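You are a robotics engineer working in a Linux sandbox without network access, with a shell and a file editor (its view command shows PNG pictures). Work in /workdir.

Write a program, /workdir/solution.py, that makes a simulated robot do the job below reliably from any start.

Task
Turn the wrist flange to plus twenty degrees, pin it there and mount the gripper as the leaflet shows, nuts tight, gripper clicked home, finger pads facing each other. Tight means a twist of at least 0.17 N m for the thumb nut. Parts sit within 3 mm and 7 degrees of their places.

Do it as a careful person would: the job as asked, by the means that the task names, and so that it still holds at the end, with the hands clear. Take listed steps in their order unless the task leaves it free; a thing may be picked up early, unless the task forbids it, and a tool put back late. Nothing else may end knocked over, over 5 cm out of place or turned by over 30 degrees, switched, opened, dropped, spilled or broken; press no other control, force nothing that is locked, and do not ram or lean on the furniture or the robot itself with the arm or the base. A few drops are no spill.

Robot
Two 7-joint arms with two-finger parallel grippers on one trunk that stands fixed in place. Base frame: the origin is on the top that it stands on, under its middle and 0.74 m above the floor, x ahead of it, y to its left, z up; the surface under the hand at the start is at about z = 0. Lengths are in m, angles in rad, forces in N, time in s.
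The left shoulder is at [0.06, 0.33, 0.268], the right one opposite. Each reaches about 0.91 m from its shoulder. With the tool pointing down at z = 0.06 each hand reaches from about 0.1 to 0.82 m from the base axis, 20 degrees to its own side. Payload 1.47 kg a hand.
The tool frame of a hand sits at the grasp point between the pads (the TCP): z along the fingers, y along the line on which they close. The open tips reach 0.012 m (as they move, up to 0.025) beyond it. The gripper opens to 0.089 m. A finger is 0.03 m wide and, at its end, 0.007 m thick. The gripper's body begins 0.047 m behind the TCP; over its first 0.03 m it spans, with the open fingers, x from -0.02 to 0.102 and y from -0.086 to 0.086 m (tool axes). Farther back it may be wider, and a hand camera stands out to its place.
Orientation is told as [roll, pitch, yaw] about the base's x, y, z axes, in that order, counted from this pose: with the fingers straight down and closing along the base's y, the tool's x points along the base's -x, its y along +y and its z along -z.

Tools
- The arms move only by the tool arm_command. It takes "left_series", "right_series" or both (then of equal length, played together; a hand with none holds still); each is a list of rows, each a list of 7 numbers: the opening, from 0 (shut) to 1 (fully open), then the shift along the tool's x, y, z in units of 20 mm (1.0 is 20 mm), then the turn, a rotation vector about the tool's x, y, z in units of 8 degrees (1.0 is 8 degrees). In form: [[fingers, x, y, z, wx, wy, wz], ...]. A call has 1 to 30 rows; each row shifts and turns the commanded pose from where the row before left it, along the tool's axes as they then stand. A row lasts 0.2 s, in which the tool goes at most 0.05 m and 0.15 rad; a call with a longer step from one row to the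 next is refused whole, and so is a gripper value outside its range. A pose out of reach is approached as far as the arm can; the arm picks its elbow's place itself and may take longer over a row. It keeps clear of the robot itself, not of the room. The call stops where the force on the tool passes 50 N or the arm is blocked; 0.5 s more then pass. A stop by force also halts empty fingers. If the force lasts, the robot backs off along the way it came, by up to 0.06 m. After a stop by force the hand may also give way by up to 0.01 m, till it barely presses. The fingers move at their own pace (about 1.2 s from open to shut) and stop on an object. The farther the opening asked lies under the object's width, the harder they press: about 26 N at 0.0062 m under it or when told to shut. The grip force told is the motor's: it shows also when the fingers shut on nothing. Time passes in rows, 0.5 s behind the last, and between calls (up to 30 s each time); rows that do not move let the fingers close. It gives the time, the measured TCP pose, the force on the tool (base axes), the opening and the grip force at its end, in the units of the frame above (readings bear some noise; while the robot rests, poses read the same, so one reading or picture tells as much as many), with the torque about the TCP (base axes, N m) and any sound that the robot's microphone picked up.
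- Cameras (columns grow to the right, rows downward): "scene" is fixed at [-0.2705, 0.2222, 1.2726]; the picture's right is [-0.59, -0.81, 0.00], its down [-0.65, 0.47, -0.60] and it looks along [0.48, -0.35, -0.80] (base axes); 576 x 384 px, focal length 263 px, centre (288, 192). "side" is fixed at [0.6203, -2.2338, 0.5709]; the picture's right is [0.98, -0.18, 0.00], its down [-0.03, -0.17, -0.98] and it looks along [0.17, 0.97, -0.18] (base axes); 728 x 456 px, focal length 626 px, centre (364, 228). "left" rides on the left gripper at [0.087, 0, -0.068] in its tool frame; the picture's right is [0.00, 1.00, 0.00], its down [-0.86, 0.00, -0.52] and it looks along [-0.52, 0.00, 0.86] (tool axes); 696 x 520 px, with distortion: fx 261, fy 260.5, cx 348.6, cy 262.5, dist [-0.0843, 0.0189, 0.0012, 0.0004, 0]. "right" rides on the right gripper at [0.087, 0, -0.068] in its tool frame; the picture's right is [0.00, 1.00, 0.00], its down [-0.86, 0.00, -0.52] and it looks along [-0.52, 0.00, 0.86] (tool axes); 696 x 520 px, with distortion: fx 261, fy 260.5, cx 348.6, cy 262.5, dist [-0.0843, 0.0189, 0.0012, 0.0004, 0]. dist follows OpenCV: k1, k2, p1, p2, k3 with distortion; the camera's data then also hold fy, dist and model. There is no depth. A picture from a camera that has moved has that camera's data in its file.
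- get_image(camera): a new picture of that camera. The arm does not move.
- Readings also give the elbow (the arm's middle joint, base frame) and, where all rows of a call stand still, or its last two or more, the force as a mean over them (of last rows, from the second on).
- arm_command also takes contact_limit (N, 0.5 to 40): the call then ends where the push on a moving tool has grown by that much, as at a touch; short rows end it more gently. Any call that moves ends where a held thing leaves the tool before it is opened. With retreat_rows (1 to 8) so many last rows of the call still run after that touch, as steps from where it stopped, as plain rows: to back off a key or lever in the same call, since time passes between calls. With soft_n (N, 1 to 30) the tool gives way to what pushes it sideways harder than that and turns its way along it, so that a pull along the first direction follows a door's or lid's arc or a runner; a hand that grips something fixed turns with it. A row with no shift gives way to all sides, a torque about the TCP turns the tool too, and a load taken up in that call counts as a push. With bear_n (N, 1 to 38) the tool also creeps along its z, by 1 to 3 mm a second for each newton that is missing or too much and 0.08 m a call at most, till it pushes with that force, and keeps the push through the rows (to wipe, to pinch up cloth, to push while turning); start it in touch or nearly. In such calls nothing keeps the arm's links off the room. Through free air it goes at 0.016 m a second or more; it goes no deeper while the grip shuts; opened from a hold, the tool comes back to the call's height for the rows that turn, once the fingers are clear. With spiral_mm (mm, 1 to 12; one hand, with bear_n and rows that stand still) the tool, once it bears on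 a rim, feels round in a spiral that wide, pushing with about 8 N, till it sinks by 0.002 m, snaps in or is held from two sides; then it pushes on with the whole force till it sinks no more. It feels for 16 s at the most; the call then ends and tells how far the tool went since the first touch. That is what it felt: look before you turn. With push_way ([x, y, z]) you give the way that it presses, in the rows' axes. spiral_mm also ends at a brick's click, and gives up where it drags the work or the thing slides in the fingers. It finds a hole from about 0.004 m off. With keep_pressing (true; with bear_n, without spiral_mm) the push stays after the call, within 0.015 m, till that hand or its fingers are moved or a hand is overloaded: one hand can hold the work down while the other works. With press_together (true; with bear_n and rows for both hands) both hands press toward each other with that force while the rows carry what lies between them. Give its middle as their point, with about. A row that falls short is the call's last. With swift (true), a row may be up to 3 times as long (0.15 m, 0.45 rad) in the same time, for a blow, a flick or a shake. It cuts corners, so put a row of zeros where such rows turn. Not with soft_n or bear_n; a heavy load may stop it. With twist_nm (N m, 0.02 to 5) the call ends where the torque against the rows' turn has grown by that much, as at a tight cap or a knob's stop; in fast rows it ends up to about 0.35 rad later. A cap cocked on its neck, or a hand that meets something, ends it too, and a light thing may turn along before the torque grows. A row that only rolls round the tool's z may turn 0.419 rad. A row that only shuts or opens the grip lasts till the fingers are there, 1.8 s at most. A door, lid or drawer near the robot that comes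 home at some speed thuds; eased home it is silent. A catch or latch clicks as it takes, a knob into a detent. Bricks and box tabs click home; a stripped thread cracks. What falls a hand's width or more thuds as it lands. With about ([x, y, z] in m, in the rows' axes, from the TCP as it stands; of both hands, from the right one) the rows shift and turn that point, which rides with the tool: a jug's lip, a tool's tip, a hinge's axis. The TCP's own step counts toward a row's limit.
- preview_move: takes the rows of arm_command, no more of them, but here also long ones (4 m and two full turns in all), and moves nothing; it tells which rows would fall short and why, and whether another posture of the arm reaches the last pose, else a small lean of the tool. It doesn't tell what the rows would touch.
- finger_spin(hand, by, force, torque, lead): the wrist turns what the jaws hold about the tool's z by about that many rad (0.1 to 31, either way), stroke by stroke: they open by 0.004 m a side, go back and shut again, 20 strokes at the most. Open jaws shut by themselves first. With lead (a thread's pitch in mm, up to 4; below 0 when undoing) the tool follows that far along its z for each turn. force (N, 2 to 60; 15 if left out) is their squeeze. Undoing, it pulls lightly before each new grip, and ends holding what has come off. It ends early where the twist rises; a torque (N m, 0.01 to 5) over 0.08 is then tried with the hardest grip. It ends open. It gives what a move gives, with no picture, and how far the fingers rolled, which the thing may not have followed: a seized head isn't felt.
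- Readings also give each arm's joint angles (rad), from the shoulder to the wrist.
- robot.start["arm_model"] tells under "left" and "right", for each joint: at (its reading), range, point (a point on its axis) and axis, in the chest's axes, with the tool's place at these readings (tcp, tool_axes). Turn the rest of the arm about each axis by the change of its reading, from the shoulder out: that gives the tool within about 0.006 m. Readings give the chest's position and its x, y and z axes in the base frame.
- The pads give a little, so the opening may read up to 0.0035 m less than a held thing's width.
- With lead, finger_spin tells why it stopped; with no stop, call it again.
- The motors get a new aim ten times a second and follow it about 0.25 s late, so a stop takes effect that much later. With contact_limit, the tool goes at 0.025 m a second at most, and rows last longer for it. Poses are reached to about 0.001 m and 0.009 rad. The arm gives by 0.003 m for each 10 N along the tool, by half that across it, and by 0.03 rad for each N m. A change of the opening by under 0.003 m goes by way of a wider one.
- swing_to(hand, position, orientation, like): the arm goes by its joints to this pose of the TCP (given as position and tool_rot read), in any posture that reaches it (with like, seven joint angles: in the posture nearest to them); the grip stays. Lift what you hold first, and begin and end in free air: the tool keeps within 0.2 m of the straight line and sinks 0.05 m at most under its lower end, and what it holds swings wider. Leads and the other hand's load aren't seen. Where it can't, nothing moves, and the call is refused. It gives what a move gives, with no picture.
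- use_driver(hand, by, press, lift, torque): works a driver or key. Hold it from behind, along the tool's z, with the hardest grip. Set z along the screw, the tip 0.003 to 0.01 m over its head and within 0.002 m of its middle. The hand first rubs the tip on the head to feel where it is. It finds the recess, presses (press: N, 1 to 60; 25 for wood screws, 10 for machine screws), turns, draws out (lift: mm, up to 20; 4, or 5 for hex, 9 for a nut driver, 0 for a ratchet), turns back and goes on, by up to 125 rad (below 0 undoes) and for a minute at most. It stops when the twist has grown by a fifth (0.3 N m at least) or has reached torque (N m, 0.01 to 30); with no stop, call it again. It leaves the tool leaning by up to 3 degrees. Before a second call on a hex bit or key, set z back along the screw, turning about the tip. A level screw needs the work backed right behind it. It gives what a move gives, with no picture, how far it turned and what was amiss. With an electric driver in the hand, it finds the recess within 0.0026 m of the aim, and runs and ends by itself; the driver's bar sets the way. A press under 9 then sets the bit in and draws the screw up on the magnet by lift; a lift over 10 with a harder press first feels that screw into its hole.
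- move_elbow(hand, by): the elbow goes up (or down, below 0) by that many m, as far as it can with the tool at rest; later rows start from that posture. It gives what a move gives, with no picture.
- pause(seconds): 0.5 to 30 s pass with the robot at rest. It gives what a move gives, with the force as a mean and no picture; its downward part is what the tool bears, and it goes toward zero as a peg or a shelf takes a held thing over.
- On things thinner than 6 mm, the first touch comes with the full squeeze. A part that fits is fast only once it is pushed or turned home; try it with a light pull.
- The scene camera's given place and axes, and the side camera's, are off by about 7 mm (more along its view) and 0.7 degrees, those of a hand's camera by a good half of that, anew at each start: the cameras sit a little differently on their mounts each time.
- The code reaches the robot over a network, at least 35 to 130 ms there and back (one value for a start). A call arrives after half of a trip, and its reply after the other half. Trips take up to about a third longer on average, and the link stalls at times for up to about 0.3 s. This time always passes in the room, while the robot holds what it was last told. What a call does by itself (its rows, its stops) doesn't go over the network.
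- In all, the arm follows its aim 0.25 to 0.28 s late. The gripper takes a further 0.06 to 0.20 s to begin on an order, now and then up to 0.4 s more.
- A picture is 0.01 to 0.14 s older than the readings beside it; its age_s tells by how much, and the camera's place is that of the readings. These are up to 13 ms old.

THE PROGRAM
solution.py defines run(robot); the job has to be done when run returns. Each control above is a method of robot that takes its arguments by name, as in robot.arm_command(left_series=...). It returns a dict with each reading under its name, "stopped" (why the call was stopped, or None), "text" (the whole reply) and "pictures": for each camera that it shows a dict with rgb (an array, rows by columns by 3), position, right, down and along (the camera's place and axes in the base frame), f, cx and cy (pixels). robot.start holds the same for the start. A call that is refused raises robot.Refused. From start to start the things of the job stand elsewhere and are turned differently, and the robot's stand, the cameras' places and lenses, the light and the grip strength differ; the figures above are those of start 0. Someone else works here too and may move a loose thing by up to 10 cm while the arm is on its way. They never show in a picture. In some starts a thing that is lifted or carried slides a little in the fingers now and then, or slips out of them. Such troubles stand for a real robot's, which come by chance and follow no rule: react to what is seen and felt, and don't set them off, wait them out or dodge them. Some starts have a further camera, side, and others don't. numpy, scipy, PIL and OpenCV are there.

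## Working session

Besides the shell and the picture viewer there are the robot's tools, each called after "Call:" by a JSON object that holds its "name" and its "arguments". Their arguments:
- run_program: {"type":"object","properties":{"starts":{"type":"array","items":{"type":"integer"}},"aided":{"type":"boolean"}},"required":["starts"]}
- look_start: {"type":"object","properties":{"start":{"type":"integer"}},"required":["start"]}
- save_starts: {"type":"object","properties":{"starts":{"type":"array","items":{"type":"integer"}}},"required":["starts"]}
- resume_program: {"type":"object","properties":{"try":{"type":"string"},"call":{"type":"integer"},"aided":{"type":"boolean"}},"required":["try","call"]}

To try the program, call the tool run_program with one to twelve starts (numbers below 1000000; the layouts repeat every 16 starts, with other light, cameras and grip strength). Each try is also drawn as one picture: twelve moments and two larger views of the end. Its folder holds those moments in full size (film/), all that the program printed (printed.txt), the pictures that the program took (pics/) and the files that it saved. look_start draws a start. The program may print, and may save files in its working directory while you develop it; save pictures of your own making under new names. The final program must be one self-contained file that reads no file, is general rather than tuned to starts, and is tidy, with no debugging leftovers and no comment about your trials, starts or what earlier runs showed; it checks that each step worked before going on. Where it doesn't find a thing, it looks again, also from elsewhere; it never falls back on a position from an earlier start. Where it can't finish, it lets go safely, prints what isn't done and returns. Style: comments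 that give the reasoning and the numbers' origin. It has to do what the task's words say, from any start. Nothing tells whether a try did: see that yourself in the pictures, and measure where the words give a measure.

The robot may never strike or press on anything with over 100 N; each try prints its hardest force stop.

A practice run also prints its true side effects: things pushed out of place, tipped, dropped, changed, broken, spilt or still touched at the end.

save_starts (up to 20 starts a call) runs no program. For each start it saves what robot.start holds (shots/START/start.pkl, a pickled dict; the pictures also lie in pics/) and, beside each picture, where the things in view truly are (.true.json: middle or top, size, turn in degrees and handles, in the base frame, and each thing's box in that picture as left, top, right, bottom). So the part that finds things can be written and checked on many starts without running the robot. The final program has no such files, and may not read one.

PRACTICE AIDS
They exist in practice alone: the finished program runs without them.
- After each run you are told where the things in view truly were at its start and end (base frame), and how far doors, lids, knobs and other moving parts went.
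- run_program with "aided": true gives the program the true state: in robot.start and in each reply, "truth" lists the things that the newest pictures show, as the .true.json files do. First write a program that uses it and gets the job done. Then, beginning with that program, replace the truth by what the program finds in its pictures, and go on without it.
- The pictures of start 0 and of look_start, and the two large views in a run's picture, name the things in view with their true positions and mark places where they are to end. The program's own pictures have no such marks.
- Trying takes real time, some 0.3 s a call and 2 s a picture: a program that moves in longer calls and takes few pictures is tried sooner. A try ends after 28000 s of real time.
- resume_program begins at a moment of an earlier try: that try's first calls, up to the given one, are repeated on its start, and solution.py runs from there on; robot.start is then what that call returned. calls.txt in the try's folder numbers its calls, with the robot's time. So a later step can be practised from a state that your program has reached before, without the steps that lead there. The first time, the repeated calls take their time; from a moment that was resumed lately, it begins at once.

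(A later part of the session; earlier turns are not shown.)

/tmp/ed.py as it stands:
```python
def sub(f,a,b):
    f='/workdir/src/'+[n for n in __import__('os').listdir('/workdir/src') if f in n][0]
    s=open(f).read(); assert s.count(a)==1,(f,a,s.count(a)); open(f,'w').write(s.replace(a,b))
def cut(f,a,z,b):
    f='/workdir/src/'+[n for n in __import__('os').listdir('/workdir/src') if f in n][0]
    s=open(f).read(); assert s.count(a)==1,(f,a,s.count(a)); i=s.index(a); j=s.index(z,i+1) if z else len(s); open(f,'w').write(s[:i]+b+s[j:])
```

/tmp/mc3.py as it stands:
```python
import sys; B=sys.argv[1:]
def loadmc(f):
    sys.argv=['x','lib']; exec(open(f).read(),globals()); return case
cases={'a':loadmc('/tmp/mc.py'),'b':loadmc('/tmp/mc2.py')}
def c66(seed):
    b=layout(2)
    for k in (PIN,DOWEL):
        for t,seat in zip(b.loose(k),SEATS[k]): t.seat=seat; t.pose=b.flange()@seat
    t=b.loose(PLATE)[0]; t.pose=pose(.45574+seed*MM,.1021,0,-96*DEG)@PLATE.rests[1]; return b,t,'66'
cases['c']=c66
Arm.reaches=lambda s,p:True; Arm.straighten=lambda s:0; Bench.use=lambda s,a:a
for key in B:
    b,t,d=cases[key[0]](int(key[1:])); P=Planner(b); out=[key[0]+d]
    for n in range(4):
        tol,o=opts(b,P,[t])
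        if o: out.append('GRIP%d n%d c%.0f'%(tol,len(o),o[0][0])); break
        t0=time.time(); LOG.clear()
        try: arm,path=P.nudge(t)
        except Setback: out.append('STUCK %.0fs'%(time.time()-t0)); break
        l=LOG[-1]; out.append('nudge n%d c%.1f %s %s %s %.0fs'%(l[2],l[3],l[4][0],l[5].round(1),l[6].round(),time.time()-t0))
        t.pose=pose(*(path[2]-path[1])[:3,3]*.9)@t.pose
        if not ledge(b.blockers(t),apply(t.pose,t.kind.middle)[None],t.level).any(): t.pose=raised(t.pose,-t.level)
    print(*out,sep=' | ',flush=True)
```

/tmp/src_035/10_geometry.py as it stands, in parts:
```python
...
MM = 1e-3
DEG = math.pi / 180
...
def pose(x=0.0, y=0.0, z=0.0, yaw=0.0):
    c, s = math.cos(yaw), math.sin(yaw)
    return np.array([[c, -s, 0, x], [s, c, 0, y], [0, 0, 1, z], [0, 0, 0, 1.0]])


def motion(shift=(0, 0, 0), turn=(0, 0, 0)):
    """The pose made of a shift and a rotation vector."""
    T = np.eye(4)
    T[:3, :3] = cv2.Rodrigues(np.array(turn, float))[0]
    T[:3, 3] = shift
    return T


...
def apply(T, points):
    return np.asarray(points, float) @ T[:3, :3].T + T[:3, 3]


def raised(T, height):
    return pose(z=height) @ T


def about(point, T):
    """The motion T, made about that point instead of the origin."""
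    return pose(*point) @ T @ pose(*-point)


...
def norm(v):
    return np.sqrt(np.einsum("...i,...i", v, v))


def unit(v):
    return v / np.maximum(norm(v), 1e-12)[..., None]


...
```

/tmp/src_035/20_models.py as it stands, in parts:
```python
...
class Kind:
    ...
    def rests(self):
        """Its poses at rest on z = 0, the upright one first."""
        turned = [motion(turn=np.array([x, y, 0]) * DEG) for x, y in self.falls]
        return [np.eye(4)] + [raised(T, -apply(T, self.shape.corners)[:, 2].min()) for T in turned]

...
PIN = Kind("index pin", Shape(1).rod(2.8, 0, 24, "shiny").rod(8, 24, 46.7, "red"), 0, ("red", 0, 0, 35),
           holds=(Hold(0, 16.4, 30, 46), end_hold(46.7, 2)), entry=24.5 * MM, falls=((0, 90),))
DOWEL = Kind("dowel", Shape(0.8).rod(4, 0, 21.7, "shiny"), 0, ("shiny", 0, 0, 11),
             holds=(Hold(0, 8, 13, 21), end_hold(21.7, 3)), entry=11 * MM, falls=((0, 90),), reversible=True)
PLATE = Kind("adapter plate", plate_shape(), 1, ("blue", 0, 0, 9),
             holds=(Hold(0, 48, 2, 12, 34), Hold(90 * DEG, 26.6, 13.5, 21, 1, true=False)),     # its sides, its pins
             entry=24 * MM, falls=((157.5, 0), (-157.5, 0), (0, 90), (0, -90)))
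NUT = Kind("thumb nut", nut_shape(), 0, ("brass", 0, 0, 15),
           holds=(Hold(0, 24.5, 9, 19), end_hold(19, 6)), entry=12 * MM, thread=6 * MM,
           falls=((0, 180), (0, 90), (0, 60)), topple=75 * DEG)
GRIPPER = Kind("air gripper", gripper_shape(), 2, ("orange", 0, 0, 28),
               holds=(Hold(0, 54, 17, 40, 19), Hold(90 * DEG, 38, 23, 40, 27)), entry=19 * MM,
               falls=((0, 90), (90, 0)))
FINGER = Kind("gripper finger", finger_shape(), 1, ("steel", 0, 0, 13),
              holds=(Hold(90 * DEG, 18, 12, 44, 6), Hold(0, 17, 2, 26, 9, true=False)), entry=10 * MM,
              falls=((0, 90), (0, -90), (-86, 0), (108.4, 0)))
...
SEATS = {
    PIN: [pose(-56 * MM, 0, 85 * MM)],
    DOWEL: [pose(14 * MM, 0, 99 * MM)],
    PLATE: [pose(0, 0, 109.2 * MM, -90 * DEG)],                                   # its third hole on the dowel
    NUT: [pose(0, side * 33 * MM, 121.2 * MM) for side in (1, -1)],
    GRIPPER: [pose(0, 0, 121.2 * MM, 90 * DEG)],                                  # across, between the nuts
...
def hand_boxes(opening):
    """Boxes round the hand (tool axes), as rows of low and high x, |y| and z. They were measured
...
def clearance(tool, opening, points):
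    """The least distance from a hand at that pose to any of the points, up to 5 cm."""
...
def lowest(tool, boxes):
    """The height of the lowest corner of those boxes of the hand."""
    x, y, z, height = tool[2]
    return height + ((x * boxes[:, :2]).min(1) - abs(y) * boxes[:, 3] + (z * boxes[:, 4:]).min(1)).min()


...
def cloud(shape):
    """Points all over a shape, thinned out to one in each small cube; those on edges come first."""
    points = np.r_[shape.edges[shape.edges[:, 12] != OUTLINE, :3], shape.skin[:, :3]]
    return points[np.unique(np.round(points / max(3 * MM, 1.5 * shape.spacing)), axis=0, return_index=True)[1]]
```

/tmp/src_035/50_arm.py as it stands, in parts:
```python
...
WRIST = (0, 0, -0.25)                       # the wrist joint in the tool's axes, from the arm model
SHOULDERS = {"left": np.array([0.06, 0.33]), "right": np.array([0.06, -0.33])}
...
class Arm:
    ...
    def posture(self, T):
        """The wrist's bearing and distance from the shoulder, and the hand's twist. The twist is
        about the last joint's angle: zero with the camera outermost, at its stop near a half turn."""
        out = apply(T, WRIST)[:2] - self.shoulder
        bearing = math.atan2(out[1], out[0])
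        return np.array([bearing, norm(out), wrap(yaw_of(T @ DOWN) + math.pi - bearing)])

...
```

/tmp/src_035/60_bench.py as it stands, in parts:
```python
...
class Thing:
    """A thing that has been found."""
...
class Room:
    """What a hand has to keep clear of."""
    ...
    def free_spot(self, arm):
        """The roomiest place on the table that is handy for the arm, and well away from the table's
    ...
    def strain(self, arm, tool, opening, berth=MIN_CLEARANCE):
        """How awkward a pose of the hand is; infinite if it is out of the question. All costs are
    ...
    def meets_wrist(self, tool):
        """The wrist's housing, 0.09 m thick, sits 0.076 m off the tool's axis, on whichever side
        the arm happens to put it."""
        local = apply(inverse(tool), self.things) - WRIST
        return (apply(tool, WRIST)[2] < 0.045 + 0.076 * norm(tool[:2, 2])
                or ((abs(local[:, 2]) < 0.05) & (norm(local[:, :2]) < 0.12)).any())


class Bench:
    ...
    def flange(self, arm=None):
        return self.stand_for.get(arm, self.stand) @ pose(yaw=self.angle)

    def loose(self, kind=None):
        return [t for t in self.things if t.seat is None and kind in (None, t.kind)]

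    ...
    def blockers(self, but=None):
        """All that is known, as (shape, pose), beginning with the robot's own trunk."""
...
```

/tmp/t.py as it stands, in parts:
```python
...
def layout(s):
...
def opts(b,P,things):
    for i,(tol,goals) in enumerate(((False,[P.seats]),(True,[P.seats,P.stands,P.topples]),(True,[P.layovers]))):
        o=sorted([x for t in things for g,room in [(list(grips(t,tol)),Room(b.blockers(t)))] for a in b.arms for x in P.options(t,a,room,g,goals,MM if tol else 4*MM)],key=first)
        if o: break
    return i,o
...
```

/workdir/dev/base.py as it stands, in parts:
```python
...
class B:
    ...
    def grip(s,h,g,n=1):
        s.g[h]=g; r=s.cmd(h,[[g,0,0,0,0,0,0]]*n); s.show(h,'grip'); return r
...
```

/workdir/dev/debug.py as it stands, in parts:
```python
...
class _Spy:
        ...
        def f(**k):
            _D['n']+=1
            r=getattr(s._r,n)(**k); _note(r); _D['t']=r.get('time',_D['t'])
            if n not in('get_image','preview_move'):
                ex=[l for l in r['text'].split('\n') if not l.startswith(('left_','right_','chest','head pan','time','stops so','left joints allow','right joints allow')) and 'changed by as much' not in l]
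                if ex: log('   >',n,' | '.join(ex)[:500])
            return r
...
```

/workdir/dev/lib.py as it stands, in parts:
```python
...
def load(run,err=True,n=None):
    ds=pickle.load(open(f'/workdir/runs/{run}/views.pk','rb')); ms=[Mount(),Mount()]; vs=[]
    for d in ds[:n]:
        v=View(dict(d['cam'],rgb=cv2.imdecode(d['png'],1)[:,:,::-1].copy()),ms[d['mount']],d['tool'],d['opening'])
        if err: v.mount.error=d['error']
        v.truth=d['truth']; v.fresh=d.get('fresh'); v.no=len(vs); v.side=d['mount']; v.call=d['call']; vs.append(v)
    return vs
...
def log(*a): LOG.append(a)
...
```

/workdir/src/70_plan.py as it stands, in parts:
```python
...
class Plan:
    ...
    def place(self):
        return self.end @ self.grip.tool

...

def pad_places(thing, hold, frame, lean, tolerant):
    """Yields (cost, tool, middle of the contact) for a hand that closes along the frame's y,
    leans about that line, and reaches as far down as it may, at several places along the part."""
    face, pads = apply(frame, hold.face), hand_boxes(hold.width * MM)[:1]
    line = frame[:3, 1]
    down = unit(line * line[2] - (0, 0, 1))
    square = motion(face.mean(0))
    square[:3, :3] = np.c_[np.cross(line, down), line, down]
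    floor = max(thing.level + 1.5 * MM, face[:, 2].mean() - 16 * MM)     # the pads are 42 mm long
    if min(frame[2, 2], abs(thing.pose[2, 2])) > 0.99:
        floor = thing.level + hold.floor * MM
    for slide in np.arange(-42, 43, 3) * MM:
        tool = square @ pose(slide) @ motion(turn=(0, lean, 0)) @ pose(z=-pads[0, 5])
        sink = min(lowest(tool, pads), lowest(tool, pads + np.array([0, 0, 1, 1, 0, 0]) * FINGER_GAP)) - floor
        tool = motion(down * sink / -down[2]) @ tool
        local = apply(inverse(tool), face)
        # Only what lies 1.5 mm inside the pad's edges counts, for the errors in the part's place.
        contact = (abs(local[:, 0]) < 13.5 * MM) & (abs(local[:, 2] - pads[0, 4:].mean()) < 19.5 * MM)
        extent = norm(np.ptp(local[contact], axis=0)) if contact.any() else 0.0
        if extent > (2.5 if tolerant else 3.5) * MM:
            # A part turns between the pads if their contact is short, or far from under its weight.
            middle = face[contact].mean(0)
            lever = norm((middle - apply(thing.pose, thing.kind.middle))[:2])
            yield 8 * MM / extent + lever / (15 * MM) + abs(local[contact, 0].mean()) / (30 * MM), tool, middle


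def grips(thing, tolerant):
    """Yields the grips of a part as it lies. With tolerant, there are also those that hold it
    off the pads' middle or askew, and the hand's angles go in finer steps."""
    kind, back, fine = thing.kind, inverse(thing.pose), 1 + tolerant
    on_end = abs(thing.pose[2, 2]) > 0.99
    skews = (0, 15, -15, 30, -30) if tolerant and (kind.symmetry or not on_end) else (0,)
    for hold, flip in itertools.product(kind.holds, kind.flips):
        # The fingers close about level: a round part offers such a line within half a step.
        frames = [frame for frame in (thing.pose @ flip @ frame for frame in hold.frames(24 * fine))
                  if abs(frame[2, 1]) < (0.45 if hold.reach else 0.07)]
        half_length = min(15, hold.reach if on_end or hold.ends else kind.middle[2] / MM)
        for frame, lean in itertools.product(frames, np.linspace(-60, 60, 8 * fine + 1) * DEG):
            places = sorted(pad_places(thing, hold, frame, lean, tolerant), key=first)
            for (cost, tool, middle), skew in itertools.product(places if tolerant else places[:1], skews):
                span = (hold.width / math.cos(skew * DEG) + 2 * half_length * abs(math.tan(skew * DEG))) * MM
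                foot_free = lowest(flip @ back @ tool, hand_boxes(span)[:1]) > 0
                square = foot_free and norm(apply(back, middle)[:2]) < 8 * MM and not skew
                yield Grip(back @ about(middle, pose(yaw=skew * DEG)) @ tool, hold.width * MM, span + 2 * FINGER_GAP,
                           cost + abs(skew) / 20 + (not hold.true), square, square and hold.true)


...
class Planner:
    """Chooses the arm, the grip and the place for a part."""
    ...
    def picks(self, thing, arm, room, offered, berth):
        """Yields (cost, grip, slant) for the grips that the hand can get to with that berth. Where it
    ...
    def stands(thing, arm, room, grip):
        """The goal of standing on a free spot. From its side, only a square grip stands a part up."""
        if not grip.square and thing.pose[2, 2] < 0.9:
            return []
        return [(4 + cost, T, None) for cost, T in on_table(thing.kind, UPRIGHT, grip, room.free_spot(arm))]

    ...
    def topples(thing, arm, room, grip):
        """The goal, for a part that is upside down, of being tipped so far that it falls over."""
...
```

```bash
cd /workdir && grep -vE 'found|candidate|confirm|preview every|sightings|in hand' runs/036_start66/log.txt | cut -c1-200 | sed 's/true None//; s/; the commanded pose.*//'
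```

```text
[0 0s v8] calib left [-5.9   2.19  4.75] [0.16 0.14 0.26] [280.64 109.46] -0.01 -0.07 0.78
[0 0s v17] calib right [-0.42 -2.55  2.53] [-0.04  0.16  0.14] [280.29 109.83] 0.1 0.06 0.82
[29 315s v28] examine adapter plate [0.49, 0.84, 0.81, 0.2, 0.2, 0.69] [455.71 101.99  20.28] [ 0.    0.38 -0.92] 
[31 336s v28] plan adapter plate 4 right 34.92 twist 0.31 -0.16 lean 26.82 26.82 open 79.55 6.51 False (0, 0)
[40 353s v30] gripped 22.7 21.2 48.0 [-1.1 -2.   4.7] [0.25 0.6  1.9 ] [ 0.63  0.53  0.04  1.95  0.77  0.64 -0.85]
[40 353s v30] SETBACK the fingers did not close on the adapter plate [ 0.63  0.53  0.04  1.95  0.77  0.64 -0.85]
[68 410s v41] examine adapter plate [0.47, 0.78, 0.81, 0.2, 0.22, 0.12, 0.64] [443.38 113.45  20.28] [ 0.   -0.38 -0.92] 
[68 410s v41] plan adapter plate 60 left 21.69 twist -1.08 -0.01 lean 22.5 22.5 open 60.0 0.76 False (0, 0)
[78 447s v43] gripped 23.6 47.9 48.0 [ 0.1 -0.3  0.3] [-0.54  0.13  0.37] [ 1.26  0.24 -0.79  2.64 -0.6  -0.04 -0.58]
[94 482s v46] examine adapter plate [0.5, 0.87, 0.89, 0.2, 0.2] [296.07 434.99  20.28] [ 0.   -0.38 -0.92] 
[94 482s v46] SETBACK the adapter plate had to be set down for another grip [-0.14 -0.45 -0.36  2.96 -0.26  0.64  2.09]
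[95 488s v46] plan adapter plate 30 left 20.64 twist -0.01 0.46 lean 22.5 22.5 open 60.0 0.51 False (0, 0)
[104 509s v48] gripped 22.9 48.0 48.0 [-0.1 -0.3 -0.3] [ 0.06 -0.11  0.67] [ 0.58 -0.4  -0.87  2.97 -1.21  0.73  0.79]
[120 541s v51] examine adapter plate [0.52, 0.84, 0.86, 0.18, 0.18, 0.47] [297.88 434.39  20.28] [ 0.   -0.38 -0.92] 
[120 541s v51] SETBACK the adapter plate had to be set down for another grip [-0.14 -0.45 -0.36  2.96 -0.26  0.64  2.08]
[121 546s v51] plan adapter plate 30 left 20.65 twist 0.47 -0.01 lean 22.5 22.5 open 60.0 0.51 False (0, 0)
[130 566s v53] gripped 23.0 48.0 48.0 [ 0.2  0.  -0.2] [ 0.28  0.12 -0.33] [ 0.34 -0.16 -0.54  2.84 -0.72  0.72  0.96]
[146 598s v56] examine adapter plate [0.48, 0.85, 0.87, 0.21, 0.2, 0.12] [297.44 434.49  20.28] [ 0.   -0.38 -0.92] 
[146 598s v56] SETBACK the adapter plate had to be set down for another grip [-0.29 -0.42 -0.17  2.96 -0.12  0.6   2.  ]
[147 603s v56] plan adapter plate 30 left 22.27 twist 0.24 0.7 lean 22.5 22.5 open 67.32 2.08 False (0, 0)
[156 624s v58] gripped 22.1 48.0 48.0 [0.1 0.1 0.1] [ 0.22  0.34 -0.33] [ 0.22 -0.28 -0.45  2.96 -0.91  0.67  0.84]
[158 628s v58]    > arm_command heard: thud | stopped in row 12 (left hand): the held thing left the tool
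[158 628s v58] SETBACK the left arm did not get through (stopped in row 12 (left hand): the held thing left the tool
[159 631s v58] LOST []
[187 706s v69] examine adapter plate [0.48, 0.8, 0.82, 0.19, 0.18, 0.48] [293.47 442.25  20.28] [ 0.   -0.38 -0.92] 
[187 706s v69] plan adapter plate 30 left 21.47 twist 0.72 0.24 lean 22.5 22.5 open 67.32 1.26 False (0, 0)
[197 738s v71] gripped 22.7 48.2 48.0 [0.4 1.  0.3] [-0.63  0.03 -0.13] [-0.15 -0.09 -0.08  2.78 -0.48  0.75  1.04]
[213 770s v74] examine adapter plate [0.46, 0.82, 0.84, 0.23, 0.23, 0.13, 0.71] [298.9  435.38  20.28] [ 0.   -0.38 -0.92] 
[213 770s v74] SETBACK the adapter plate had to be set down for another grip [-0.6  -0.45  0.2   2.97  0.15  0.62  1.79]
[214 776s v74] plan adapter plate 30 left 21.66 twist 0.24 0.91 lean 23.66 23.66 open 60.0 1.39 False (0, 0)
[223 797s v76] gripped 23.1 48.0 48.0 [ 0.6 -0.6 -0.4] [-0.35 -0.06 -0.26] [-0.28 -0.25  0.05  2.99 -0.97  0.47  0.9 ]
[239 829s v79] examine adapter plate [0.46, 0.82, 0.85, 0.19, 0.19, 0.14, 0.68] [298.4  438.19  20.28] [ 0.   -0.38 -0.92] 
[239 829s v79] SETBACK the adapter plate had to be set down for another grip [-0.66 -0.44  0.27  2.96  0.2   0.62  1.76]
[240 837s v79] plan adapter plate 30 left 20.87 twist -2.27 -0.31 lean 22.5 22.5 open 60.0 0.51 False (0, 0)
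[250 867s v81] gripped 22.8 47.8 48.0 [ 0.3 -0.2 -0.7] [-0.08 -0.    0.47] [ 0.6  -0.07 -0.85  2.72 -0.45  0.81 -1.97]
[266 903s v84] examine adapter plate [0.47, 0.81, 0.83, 0.18, 0.19, 0.66] [295.56 442.29  20.28] [ 0.   -0.38 -0.92] 
[266 903s v84] SETBACK the adapter plate had to be set down for another grip [-0.64 -0.44  0.25  2.96  0.18  0.62  1.78]
[267 910s v84] plan adapter plate 30 left 20.66 twist -0.3 0.2 lean 22.5 22.5 open 60.0 0.51 False (0, 0)
[276 935s v86] gripped 22.8 48.3 48.0 [1.2 0.4 0.6] [0.   0.01 0.47] [ 0.22 -0.35 -1.03  2.94  0.18  0.49 -0.41]
[292 968s v89] examine adapter plate [0.49, 0.76, 0.78, 0.17, 0.19, 0.11, 0.44] [292.14 441.03  20.28] [ 0.   -0.38 -0.92] 
[292 968s v89] SETBACK the adapter plate had to be set down for another grip [-0.56 -0.44  0.14  2.97  0.1   0.61  1.83]
[293 976s v89] plan adapter plate 30 left 20.65 twist 0.19 -0.31 lean 22.5 22.5 open 60.0 0.59 False (0, 0)
[302 1000s v91] gripped 22.7 47.9 48.0 [ 0.6  0.1 -0.2] [ 0.13  0.65 -0.03] [ 0.09 -0.48 -1.01  3.12 -0.07  0.22  0.23]
[318 1032s v94] examine adapter plate [0.47, 0.79, 0.81, 0.19, 0.17, 0.12, 0.67] [294.28 443.73  20.28] [ 0.   -0.38 -0.92] 
[318 1032s v94] SETBACK the adapter plate had to be set down for another grip [-0.47 -0.43  0.02  2.96  0.01  0.61  1.88]
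[319 1038s v94] plan adapter plate 30 left 22.08 twist 2.83 -0.01 lean 22.5 22.5 open 60.0 0.51 False (0, 0)
[328 1057s v96] gripped 22.2 47.7 48.0 [ 0.3 -0.2 -0.3] [-0.17 -0.11 -0.23] [-0.66 -0.18 -0.02  2.9   0.7   0.62  2.36]
[345 1094s v99] examine adapter plate [0.48, 0.8, 0.83, 0.2, 0.19, 0.14] [297.66 435.38  20.28] [ 0.   -0.38 -0.92] 
[345 1094s v99] SETBACK the adapter plate had to be set down for another grip [-0.63 -0.45  0.25  2.97  0.19  0.62  1.78]
[346 1100s v99] plan adapter plate 30 left 22.32 twist -0.23 0.24 lean 23.66 23.66 open 67.32 2.14 False (0, 0)
[355 1127s v101]    > arm_command stopped in row 1 (left hand): the held thing left the tool
[355 1127s v101] gripped 14.0 12.3 48.0 [-0.6 -2.4 10. ] [ 1.72 -0.77  3.14] [-0.09 -0.3  -0.13  3.   -0.93  0.58  0.38]
[355 1127s v101] SETBACK the fingers did not close on the adapter plate [-0.09 -0.3  -0.13  3.   -0.93  0.58  0.38]
[384 1201s v112] examine adapter plate [0.52, 0.86, 0.88, 0.19, 0.22, 0.13] [307.07 457.7   20.28] [ 0.   -0.38 -0.92] 
[384 1201s v112] plan adapter plate 30 left 20.51 twist -0.4 -0.01 lean 22.5 22.5 open 60.0 0.51 False (0, 0)
[394 1234s v114] gripped 22.0 47.7 48.0 [0.3 0.  1.4] [ 0.4  -0.09 -0.43] [-0.41 -0.25 -0.03  3.01 -1.19  0.33  0.43]
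[410 1265s v117] examine adapter plate [0.48, 0.83, 0.86, 0.21, 0.2] [295.88 434.91  20.28] [ 0.   -0.38 -0.92] 
[410 1265s v117] SETBACK the adapter plate had to be set down for another grip [-0.68 -0.45  0.3   2.96  0.23  0.62  1.74]
[411 1272s v117] plan adapter plate 30 left 22.59 twist 0.02 0.48 lean 23.66 23.66 open 60.0 2.38 False (0, 0)
[420 1296s v119] gripped 22.9 48.0 48.0 [-0.2  0.8  0.6] [-0.93  0.38 -0.36] [-0.2  -0.29  0.02  3.   -0.72  0.64  0.48]
[436 1329s v122] examine adapter plate [0.51, 0.79, 0.82, 0.2, 0.19, 0.46] [298.44 435.13  20.28] [ 0.   -0.38 -0.92] 
[436 1329s v122] SETBACK the adapter plate had to be set down for another grip [-0.7  -0.44  0.33  2.96  0.24  0.62  1.74]
[436 1329s v122] real 1786.19 cpu 309.53
```

View /workdir/runs/036_start66/film.png

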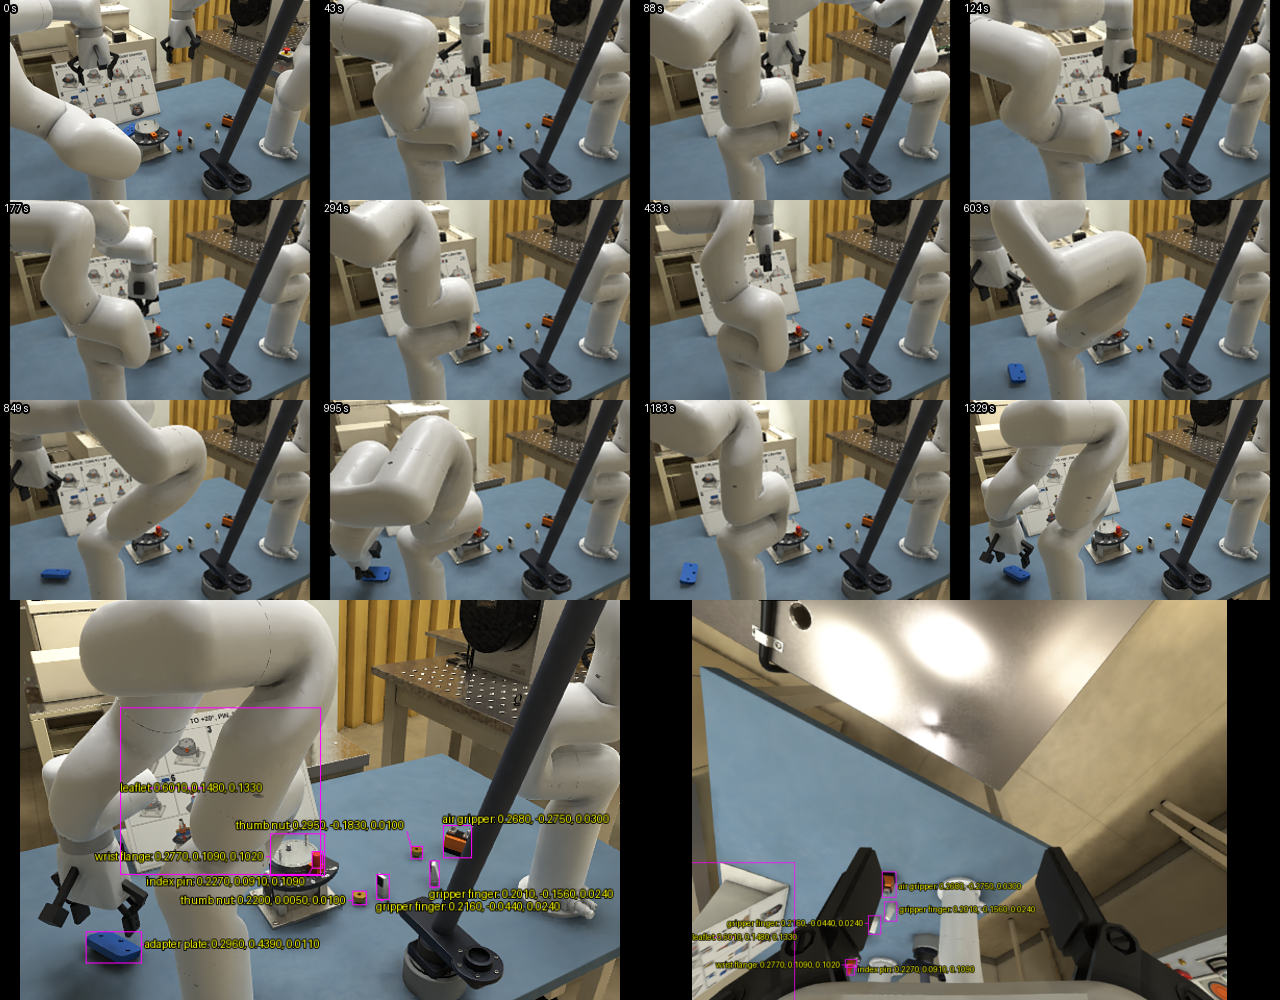

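```bash
cd /workdir; grep -h -E 'plate r[12]|nut r1' /tmp/mc2_?.txt | cut -c1-170; cat > /tmp/d.py <<'E'
import sys; sys.argv=['x']
exec(open('/tmp/mc3.py').read())
b,t,d=c66(0); P=Planner(b); room=Room(b.blockers(t)); a=b.arms[0]
print([room.free_spot(a) for a in b.arms])
for yaw in (30,90):
    t.pose=pose(.296,.439,0,yaw*DEG)@PLATE.rests[2]
    g=list(grips(t,True)); ps=sorted(P.picks(t,a,room,g,MM),key=first); print(len(g),len(ps))
    seen=set()
    for c,gr,_ in ps:
        pick=t.pose@gr.tool; lean=round(math.atan2(pick[2,0],-pick[2,2])/DEG)
        if lean in seen: continue
        seen.add(lean); e=P.topples(t,a,room,gr)
        print(lean,round(c,1),len(e),'self %.0f'%(clearance(gr.tool,gr.opening,cloud(PLATE.shape))/MM),min([round(room.strain(a,T@gr.tool,gr.opening),1) for _,T,_ in e]+[99]))
E
python3 /tmp/d.py
```

```text
6 L8 [23.  1.]  plate r1 z0 [299. 200.] [ 69. 190.] 2 n60 l c20.7 g0.5 lean 23,23 tw -1.0,0.0 room 50,50 op60 TABLE-0.9 h0.0 20s
14 L9 [28.  1.]  plate r1 z0 [393.  89.] [113.  79.] 2 n60 r c21.1 g0.5 lean 23,23 tw -0.1,-0.4 room 40,50 op60 TABLE-0.9 h0.0 19s
22 L13 [28. -4.]  plate r1 z0 [262.  67.] [-18. 107.] 2 n6 r c26.9 g4.8 lean 23,23 tw 0.0,-0.0 room 4,21 op80 TABLE-0.9 h0.0 16s
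30 L5 [23.  6.]  plate r1 z0 [393. 275.] [163. 215.] 2 n30 l c21.6 g0.9 lean 23,23 tw -0.2,-0.1 room 11,50 op60 TABLE-0.9 h0.0 8s
38 L7 [23. -9.]  plate r1 z0 [346. 110.] [116. 200.] 2 n60 r c20.9 g0.5 lean 23,23 tw -0.4,0.3 room 45,39 op60 TABLE-0.9 h0.0 15s
50 L5 [23.  6.] mb nut r1 z0 [157.  55.] [-73.  -5.] 2 NONE 18s
54 L4 [23.  1.]  plate r2 z0 [272. 142.] [ 42. 132.] 2 n60 l c20.8 g0.5 lean 23,23 tw -0.8,0.1 room 33,50 op60 TABLE-0.9 h0.0 21s
58 L15 [28. 11.] mb nut r1 z0 [ 270. -142.] [ -10. -252.] 1 n60 r c13.7 g2.1 lean 8,68 tw -1.7,1.5 room 13,50 op37 TABLE-0.3 h0.0 12s
70 L2 [28. 11.]  plate r1 z0 [434. 190.] [154.  80.] 2 n18 l c24.7 g3.3 lean 24,24 tw -1.8,0.1 room 7,50 op80 TABLE-0.9 h0.0 17s
74 L8 [23.  1.] mb nut r1 z0 [147.  37.] [-83.  27.] 1 n8 r c24.1 g2.7 lean 15,60 tw 1.3,1.5 room 0,50 op37 TABLE-0.3 h1.3 SLANT 8s
86 L11 [23. -9.]  plate r1 z0 [298.  12.] [ 68. 102.] 2 n60 l c21.0 g0.5 lean 23,23 tw -0.3,0.2 room 21,50 op60 TABLE-0.9 h0.0 22s
102 L6 [28. 11.]  plate r1 z0 [289. -69.] [   9. -179.] 2 n60 l c21.7 g0.5 lean 23,23 tw 1.4,0.4 room 8,50 op60 TABLE-0.9 h0.0 18s
110 L11 [23. -9.]  plate r1 z0 [343.  85.] [113. 175.] 2 n60 l c21.0 g0.5 lean 23,23 tw -1.0,0.2 room 24,50 op60 TABLE-0.9 h0.0 19s
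122 L12 [28.  1.] mb nut r1 z0 [ 269. -155.] [ -11. -165.] 1 n60 r c13.9 g2.2 lean 8,68 tw -0.3,2.2 room 12,50 op37 TABLE-0.3 h0.0 9s
134 L11 [23. -9.]  plate r2 z0 [319.  14.] [ 89. 104.] 2 n60 l c22.5 g1.5 lean 23,23 tw 0.9,-0.4 room 11,46 op67 TABLE-0.9 h0.0 26s
150 L14 [23. -4.]  plate r2 z0 [292.  64.] [ 62. 104.] 2 n60 l c20.9 g0.5 lean 23,23 tw -0.5,-0.2 room 22,50 op60 TABLE-0.9 h0.0 28s
158 L10 [28.  1.]  plate r2 z0 [282. 188.] [  2. 178.] 2 n60 l c21.6 g1.3 lean 23,23 tw 0.3,0.0 room 23,41 op67 TABLE-0.9 h0.0 22s
[array([0.296, 0.44 ]), array([ 0.399, -0.36 ])]
1870 1576
0 1.6 0 self 6 99
8 2.5 0 self 6 99
-7 2.6 0 self 6 99
7 3.3 0 self 3 99
-8 3.5 0 self 0 99
-15 3.9 0 self 0 99
15 3.9 0 self 0 99
-23 4.1 0 self 0 99
22 4.1 0 self 0 99
-30 4.4 0 self 0 99
30 4.5 0 self 0 99
23 4.5 0 self 0 99
-37 4.7 12 self 0 2.4
37 4.8 0 self 0 99
-22 4.8 0 self 0 99
38 4.9 0 self 0 99
45 5.2 0 self 0 99
52 5.2 0 self 0 99
-38 5.4 12 self 0 2.5
60 5.5 12 self 0 1.7
1870 1602
0 1.7 0 self 6 99
7 2.6 0 self 6 99
-7 2.7 0 self 6 99
-8 2.7 0 self 6 99
8 3.4 0 self 0 99
-15 4.1 0 self 0 99
15 4.4 0 self 6 99
-23 4.4 0 self 0 99
-30 4.6 0 self 0 99
-38 4.8 12 self 0 2.4
22 5.7 0 self 0 99
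-22 5.8 0 self 0 99
23 5.9 0 self 0 99
30 6.1 0 self 0 99
-37 6.3 12 self 0 2.4
38 6.4 0 self 0 99
37 6.6 0 self 0 99
52 6.6 12 self 0 1.9
45 6.7 0 self 0 99
60 6.8 12 self 0 1.7
```

```bash
cd /workdir && cat > /tmp/e1.py <<'E'
exec(open('/tmp/ed.py').read())
sub('70_','''def pad_places(''','''def sloping(frame):
    """Whether two faces stand too far from upright to follow them with the hand, one tip of which
    would then be high above the table. A level hand holds them by their edges."""
    return abs(frame[2, 1]) > 0.1


def pad_places(''')
sub('70_','''    line = frame[:3, 1]
''','''    line = unit(frame[:3, 1] * (1, 1, not sloping(frame)))
''')
sub('70_','''                foot_free =''','''                span += sloping(frame) * abs(frame[2, 1]) * (hold.top - hold.floor) * MM
                foot_free =''')
sub('70_','''< 8 * MM and not skew
''','''< 8 * MM and not skew and not sloping(frame)
''')
sub('70_','''From its side, only a square grip stands a part up."""
        if not grip.square and thing.pose[2, 2] < 0.9:''','''Only a square grip rights a part."""
        if not grip.square and thing.pose[2, 2] < 0.99:''')
E
python3 /tmp/e1.py; cat > /tmp/chain.py <<'E'
import sys; C=sys.argv[1:]; sys.argv=['x']
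exec(open('/tmp/mc3.py').read())
L=int(C[0])
for kind in (PLATE,PIN,DOWEL,NUT,GRIPPER,FINGER):
  b=layout(L)
  for k,seats in SEATS.items():
    if k is kind: break
    for t,seat in zip(b.loose(k),seats): t.seat=seat; t.pose=b.flange()@seat
  if len(b.loose(kind))>1: t=b.loose(kind)[0]; t.seat=SEATS[kind][L%2]; t.pose=b.flange()@t.seat
  t=b.loose(kind)[0]; spot=Room(b.blockers(t)).free_spot(b.arms[L%2])
  for ri,rest in enumerate(kind.rests):
    if not ri: continue
    for yaw in (20,110)[:1+(kind is PLATE and ri<3)]:
      t.pose=pose(*spot,0,(yaw+70*L)*DEG)@rest; out=[]
      for n in range(3):
        tol,o=opts(b,Planner(b),[t])
        if not o: out.append('NONE'); break
        p=o[0][1]; out.append('%d n%d c%.1f l%.0f,%.0f %s'%(tol,len(o),o[0][0],math.acos(-p.pick[2,2]*.99999)/DEG,math.acos(-p.place[2,2]*.99999)/DEG,'seat' if p.seat is not None else 'T%.1f z%.0f'%(p.end[2,2],p.place[2,3]/MM)))
        if tol<2: break
        t.pose=raised(p.end,-Thing(kind,p.end).level)
      print(L,kind.name,ri,yaw,*out,sep=' | ',flush=True)
E
export OMP_NUM_THREADS=1 OPENBLAS_NUM_THREADS=1; timeout 570 python3 /tmp/chain.py 2 > /tmp/o1.txt & timeout 570 python3 /tmp/chain.py 5; wait; cat /tmp/o1.txt
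```

```text
5 | adapter plate | 1 | 20 | 1 n60 c12.5 l38,68 T0.2 z47
5 | adapter plate | 1 | 110 | 1 n60 c12.6 l38,68 T0.2 z47
5 | adapter plate | 2 | 20 | 1 n60 c12.6 l38,68 T0.2 z47
5 | adapter plate | 2 | 110 | 1 n60 c12.5 l38,68 T0.2 z47
5 | adapter plate | 3 | 20 | 1 n3 c8.3 l23,68 T1.0 z25
5 | adapter plate | 4 | 20 | 1 n8 c6.0 l15,75 seat
5 | index pin | 1 | 20 | 0 n2 c9.4 l30,60 seat
5 | dowel | 1 | 20 | 2 n60 c20.6 l0,0 T0.0 z26 | 2 n60 c20.6 l0,0 T0.0 z26 | 2 n60 c20.6 l0,0 T0.0 z26
5 | thumb nut | 1 | 20 | 1 n60 c13.8 l60,15 T-0.3 z31
5 | thumb nut | 2 | 20 | 1 n5 c7.0 l23,68 seat
5 | thumb nut | 3 | 20 | 1 n12 c5.5 l8,53 seat
5 | air gripper | 1 | 20 | 0 n2 c4.6 l15,75 seat
5 | air gripper | 2 | 20 | 1 n19 c5.6 l53,38 seat
5 | gripper finger | 1 | 20 | 1 n6 c10.1 l30,60 T1.0 z27
5 | gripper finger | 2 | 20 | 1 n8 c10.9 l23,68 T1.0 z42
5 | gripper finger | 3 | 20 | 2 n60 c6.8 l0,0 T0.1 z27 | 0 n4 c5.2 l30,56 seat
5 | gripper finger | 4 | 20 | 0 n1 c8.1 l60,48 seat
2 | adapter plate | 1 | 20 | 1 n30 c12.6 l38,68 T0.2 z47
2 | adapter plate | 1 | 110 | 1 n56 c12.6 l38,68 T0.2 z47
2 | adapter plate | 2 | 20 | 1 n30 c12.5 l38,68 T0.2 z47
2 | adapter plate | 2 | 110 | 1 n52 c12.5 l38,68 T0.2 z47
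2 | adapter plate | 3 | 20 | 1 n8 c8.4 l60,30 seat
2 | adapter plate | 4 | 20 | 1 n10 c6.8 l0,90 seat
2 | index pin | 1 | 20 | 0 n6 c7.8 l60,30 seat
2 | dowel | 1 | 20 | 1 n4 c8.4 l0,90 seat
2 | thumb nut | 1 | 20 | 1 n43 c15.3 l8,68 T-0.3 z25
2 | thumb nut | 2 | 20 | 1 n13 c7.9 l23,68 seat
2 | thumb nut | 3 | 20 | 0 n2 c5.9 l60,0 seat
2 | air gripper | 1 | 20 | 0 n7 c5.4 l60,30 seat
2 | air gripper | 2 | 20 | 1 n19 c5.4 l30,60 seat
2 | gripper finger | 1 | 20 | 1 n8 c10.1 l60,30 T1.0 z39
2 | gripper finger | 2 | 20 | 1 n5 c9.2 l38,53 T1.0 z32
2 | gripper finger | 3 | 20 | 0 n5 c6.1 l45,41 seat
2 | gripper finger | 4 | 20 | 0 n2 c7.2 l45,63 seat
```

```bash
cd /workdir && cat > /tmp/d.py <<'E'
import sys; sys.argv=['x']
exec(open('/tmp/mc3.py').read())
for L in (5,2):
    b=layout(L); t=b.loose(PIN)[0]; t.seat=SEATS[PIN][0]; t.pose=b.flange()@t.seat
    t=b.loose(DOWEL)[0]; P=Planner(b); room=Room(b.blockers(t)); a=b.arms[L%2]
    print([room.free_spot(a) for a in b.arms],b.stand[:3,3],b.easel[:2,3])
    t.pose=pose(*room.free_spot(a),0,30*DEG)@DOWEL.rests[1]
    g=[x for x in grips(t,True) if x.true]; ps=sorted(P.picks(t,a,room,g,MM),key=first); print(len(g),len(ps))
    seen=set()
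    for c,gr,_ in ps:
        pick=t.pose@gr.tool; lean=round(math.atan2(pick[2,0],-pick[2,2])/DEG+.01)
        foot=round(max(lowest(f@gr.tool,hand_boxes(.008)[:1]) for f in DOWEL.flips)/MM,1)
        if (lean,foot) in seen or foot<10: continue
        seen.add((lean,foot)); e=P.seats(t,a,room,gr)
        print(lean,foot,round(c,1),'clear %.1f'%max(clearance(T@gr.tool,gr.opening,room.points)/MM for _,T,_ in e),min([round(room.strain(a,T@gr.tool,gr.opening),1) for _,T,_ in e]+[99]),len(P.stands(t,a,room,gr)))
E
python3 /tmp/d.py; grep -l "plan dowel.*lean [0-9.]* [5-9][0-9]" runs/*/log.txt
```

```text
[array([0.368, 0.186]), array([ 0.395, -0.271])] [0.23 0.06 0.  ] [0.449 0.099]
28 28
0 11.0 2.2 clear 0.0 99 0
0 14.0 3.0 clear 3.0 99 0
[array([0.296, 0.44 ]), array([ 0.399, -0.36 ])] [0.28 0.11 0.  ] [0.497 0.148]
28 14
0 11.0 2.1 clear 0.0 99 0
0 14.0 2.9 clear 3.0 5.5 0
```

```bash
cd /workdir && grep -h dowel /tmp/mc2_?.txt | cut -c1-150; cat >> /tmp/d.py <<'E'
    if L==5:
      gr=[g for _,g,_ in ps if 13<max(lowest(f@g.tool,hand_boxes(.008)[:1]) for f in DOWEL.flips)/MM<15]
      for g in gr[:2]:
        for _,T,_ in P.seats(t,a,room,g):
            tl=T@g.tool
            if clearance(tl,g.opening,room.points)>0: print(tl[:3,2].round(1),'camz %.0f'%tl[2,0],'z %.0f'%(tl[2,3]/MM),'clr %.1f'%(clearance(tl,g.opening,room.points)/MM),[x.posture(tl).round(2) for x in b.arms],room.meets_wrist(tl))
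      break
E
python3 /tmp/d.py | sed 's/array//g'
```

```text
1 L14 [23. -4.] dowel r1 z0 [184. 156.] [-46. 196.] 1 4 l c9.1 g2.5 lean 0,90 tw 1.5,1.5 room 18,3 op20 seat 3s
9 L11 [23. -9.] dowel r1 z0 [251.   2.] [21. 92.] 2 5 r c16.6 g1.5 lean 0,0 tw 1.0,1.1 room 2,43 op20 TABLE0.0 h0.1 52s
17 L15 [28. 11.] dowel r1 z0 [243. 201.] [-37.  91.] 2 32 l c14.7 g3.2 lean 0,0 tw 2.3,0.3 room 6,50 op36 TABLE0.0 h0.0 35s
25 L11 [23. -9.] dowel r1 z8 [213. -23.] [-17.  67.] 2 NONE 8s
33 L9 [28.  1.] dowel r1 z0 [184.  76.] [-96.  66.] 1 2 r c9.7 g2.5 lean 0,90 tw 1.2,1.4 room 8,3 op20 seat 8s
41 L14 [23. -4.] dowel r1 z0 [323.  89.] [ 93. 129.] 1 6 l c8.6 g2.5 lean 0,90 tw 0.2,1.5 room 31,3 op20 seat 7s
49 L15 [28. 11.] dowel r1 z0 [319. 217.] [ 39. 107.] 2 37 l c12.6 g1.5 lean 0,0 tw 2.1,-1.0 room 8,50 op20 TABLE0.0 h0.1 46s
57 L13 [28. -4.] dowel r1 z0 [238.  69.] [-42. 109.] 1 1 r c12.4 g2.5 lean 0,90 tw 1.2,-2.9 room 14,3 op20 seat 6s
65 L14 [23. -4.] dowel r1 z0 [301.  59.] [71. 99.] 1 4 l c8.9 g2.5 lean 0,90 tw 0.7,-1.6 room 18,3 op20 seat 9s
73 L7 [23. -9.] dowel r1 z0 [154. -17.] [-76.  73.] 2 9 r c19.1 g3.8 lean 0,0 tw 0.9,0.4 room 5,39 op34 TABLE0.0 h0.0 40s
81 L9 [28.  1.] dowel r1 z0 [198.  83.] [-82.  73.] 1 2 r c9.7 g2.5 lean 0,90 tw 1.4,1.4 room 8,3 op20 seat 6s
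89 L2 [28. 11.] dowel r1 z8 [335. 129.] [55. 19.] 2 12 l c15.1 g3.4 lean 8,8 tw 0.7,0.3 room 4,50 op36 TABLE0.0 h0.0 47s
97 L1 [23.  6.] dowel r1 z0 [286. 183.] [ 56. 123.] 1 3 l c9.8 g2.5 lean 0,90 tw 0.5,-1.9 room 5,3 op20 seat 4s
105 L15 [28. 11.] dowel r1 z0 [245. 213.] [-35. 103.] 1 2 l c10.1 g2.5 lean 0,90 tw 2.2,-1.9 room 8,3 op20 seat 6s
113 L12 [28.  1.] dowel r1 z0 [312. 103.] [32. 93.] 2 NONE 12s
121 L3 [23.  1.] dowel r1 z0 [350.  91.] [120.  81.] 1 5 l c8.9 g2.5 lean 0,90 tw 1.2,1.6 room 22,3 op20 seat 8s
129 L13 [28. -4.] dowel r1 z0 [279.  78.] [ -1. 118.] 1 3 l c10.9 g2.5 lean 0,90 tw 0.0,1.2 room 3,3 op20 seat 8s
137 L13 [28. -4.] dowel r1 z8 [326.  12.] [46. 52.] 2 4 l c20.0 g4.1 lean 8,8 tw 1.0,-0.3 room 4,50 op41 TABLE0.0 h0.0 SLANT 34s
145 L2 [28. 11.] dowel r1 z0 [331. 312.] [ 51. 202.] 1 2 l c9.5 g2.5 lean 0,90 tw -1.3,1.0 room 7,3 op20 seat 3s
153 L0 [28.  1.] dowel r1 z0 [192. 181.] [-88. 171.] 1 8 l c9.7 g2.5 lean 0,90 tw -1.4,-1.6 room 17,3 op20 seat 5s
[([0.368, 0.186]), ([ 0.395, -0.271])] [0.23 0.06 0.  ] [0.449 0.099]
28 28
0 11.0 2.2 clear 0.0 99 0
0 14.0 3.0 clear 3.0 99 0
[-0.6 -0.8 -0. ] camz -1 z 128 clr 3.0 [([-0.16,  0.36,  1.03]), ([ 1.04,  0.7 , -0.16])] True
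[ 0.2  1.  -0. ] camz -1 z 128 clr 3.0 [([-1.32,  0.55, -0.42]), ([ 0.75,  0.19, -2.5 ])] True
[-0.1  1.  -0. ] camz -1 z 128 clr 2.7 [([-1.2 ,  0.57, -0.28]), ([ 0.54,  0.24, -2.02])] True
[ 0.2  1.  -0. ] camz 1 z 128 clr 3.0 [([-1.32,  0.55,  2.72]), ([0.75, 0.19, 0.65])] True
[-0.1  1.  -0. ] camz 1 z 128 clr 2.7 [([-1.2 ,  0.57,  2.86]), ([0.54, 0.24, 1.12])] True
[-0.6 -0.8 -0. ] camz 1 z 128 clr 3.0 [([-0.16,  0.36, -2.11]), ([1.04, 0.7 , 2.98])] True
[-0.4 -0.9 -0. ] camz 1 z 128 clr 3.0 [([-0.06,  0.3 , -1.95]), ([1.14, 0.71, 3.14])] True
[-0.2 -1.  -0. ] camz 1 z 128 clr 2.8 [([ 0.01,  0.23, -1.76]), ([ 1.24,  0.7 , -2.98])] True
```

```bash
cd /workdir && cat > /tmp/fk.py <<'E'
exec(open('/workdir/dev/lib.py').read())
st=pickle.load(open('/workdir/shots/0/start.pkl','rb')); M=st['arm_model']
def fk(side,q):
    m=M[side]; T=pose(0,0,.268); pts=[]; axs=[]
    for j,a in zip(m['joints'],q):
        p=np.array(j['point']); pts.append(apply(T,p)); axs.append(T[:3,:3]@j['axis'])
        T=T@about(p,motion(turn=np.array(j['axis'])*(a-j['at'])))
    E=np.eye(4); E[:3,3]=m['tcp']; E[:3,:3]=np.array(m['tool_axes']).T
    return T@E,pts,axs
if __name__=='__main__':
  out=[]
  for f in sorted(glob.glob('/workdir/runs/0[1-9]*/log.txt')):
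    side=None
    for l in open(f):
        if '] plan ' in l: side='left' if ' left ' in l else 'right'
        m=re.findall(r'\[([-0-9. ]+)\]\s*$',l)
        if side and m and ('gripped' in l or 'in hand' in l):
            q=np.array(m[0].split(),float)
            if len(q)!=7: continue
            T,pts,axs=fk(side,q); w=apply(T,WRIST); lean=math.acos(-T[2,2]*.999)/DEG
            if lean<36: continue
            p=pts[5]+axs[5]*((w-pts[5])@axs[5]); o=unit(w[:2]-SHOULDERS[side])
            out.append((round(float(unit(T[:2,2])@o),2),round(lean),'dist %.2f'%norm(w[:2]-SHOULDERS[side]),'hz %.0f'%((p-w)[2]/MM),'axz %.1f'%axs[5][2],float(q[4]),float(q[5]),f[14:25]))
  for o in sorted(out): print(*o)
E
python3 /tmp/fk.py
```

```text
Traceback (most recent call last):
  File "/tmp/fk.py", line 20, in <module>
    T,pts,axs=fk(side,q); w=apply(T,WRIST); lean=math.acos(-T[2,2]*.999)/DEG
              ~~^^^^^^^^
  File "/tmp/fk.py", line 5, in fk
    for j,a in zip(m['joints'],q):
                   ~^^^^^^^^^^
KeyError: 'joints'
```

```bash
cd /workdir && python3 -c "
import pickle; print(pickle.load(open('/workdir/shots/0/start.pkl','rb'))['arm_model']['left'])"
```

```text
{'at': [0.68312, -0.28431, -0.25674, 2.14623, -0.07453, 1.27165, -2.68362], 'range': [[-3.05433, 3.05433], [-2.02458, 2.05949], [-3.05433, 3.05433], [-0.05236, 3.15905], [-3.05433, 3.05433], [-1.65806, 3.10669], [-3.05433, 3.05433]], 'point': [[0.06, 0.33, 0.0], [0.06, 0.33, 0.0], [-0.0037, 0.3819, 0.2813], [0.0425, 0.3614, 0.2955], [0.359, 0.2118, 0.2684], [0.359, 0.2118, 0.2684], [0.4271, 0.1781, 0.1714]], 'axis': [[0.0, 0.0, -1.0], [0.6312, 0.7757, 0.0], [0.2175, -0.177, -0.9599], [0.4214, 0.9041, -0.0712], [-0.857, 0.4227, 0.2948], [0.4424, 0.8968, 0.0], [0.0001, 0.0, 1.0]], 'slides': [False, False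, False, False, False, False, False], 'tcp': [0.4271, 0.1781, 0.0216], 'tool_axes': [[-1.0, 0.0002, 0.0001], [0.0002, 1.0, 0.0], [-0.0001, 0.0, -1.0]]}
```

```bash
cd /workdir && sed -i "s/for j,a in zip(m\['joints'\],q):/for j,a in zip([dict(point=p,axis=x,at=t) for p,x,t in zip(m['point'],m['axis'],m['at'])],q):/" /tmp/fk.py && python3 /tmp/fk.py
```

```text
-0.95 37 dist 0.27 hz 42 axz 0.1 0.21 0.99 020_start5/
-0.91 45 dist 0.48 hz 50 axz -0.1 0.42 1.62 020_start5/
-0.77 75 dist 0.44 hz 70 axz 0.3 -0.76 1.97 020_start2/
-0.18 82 dist 0.22 hz 63 axz 0.5 -1.23 1.19 020_start5/
0.09 60 dist 0.24 hz 40 axz -0.7 -1.27 0.79 032_start60
0.13 75 dist 0.25 hz 61 axz 0.5 1.67 1.31 023_start57
0.15 45 dist 0.21 hz 5 axz 0.7 -0.81 0.83 020_start5/
0.27 53 dist 0.24 hz 21 axz -0.7 1.21 0.74 020_start5/
0.3 45 dist 0.25 hz 47 axz -0.3 1.81 0.7 023_start59
0.33 45 dist 0.24 hz 47 axz -0.3 1.85 0.67 035_start75
1.0 37 dist 0.24 hz -28 axz 0.5 1.32 0.45 020_start1/
```

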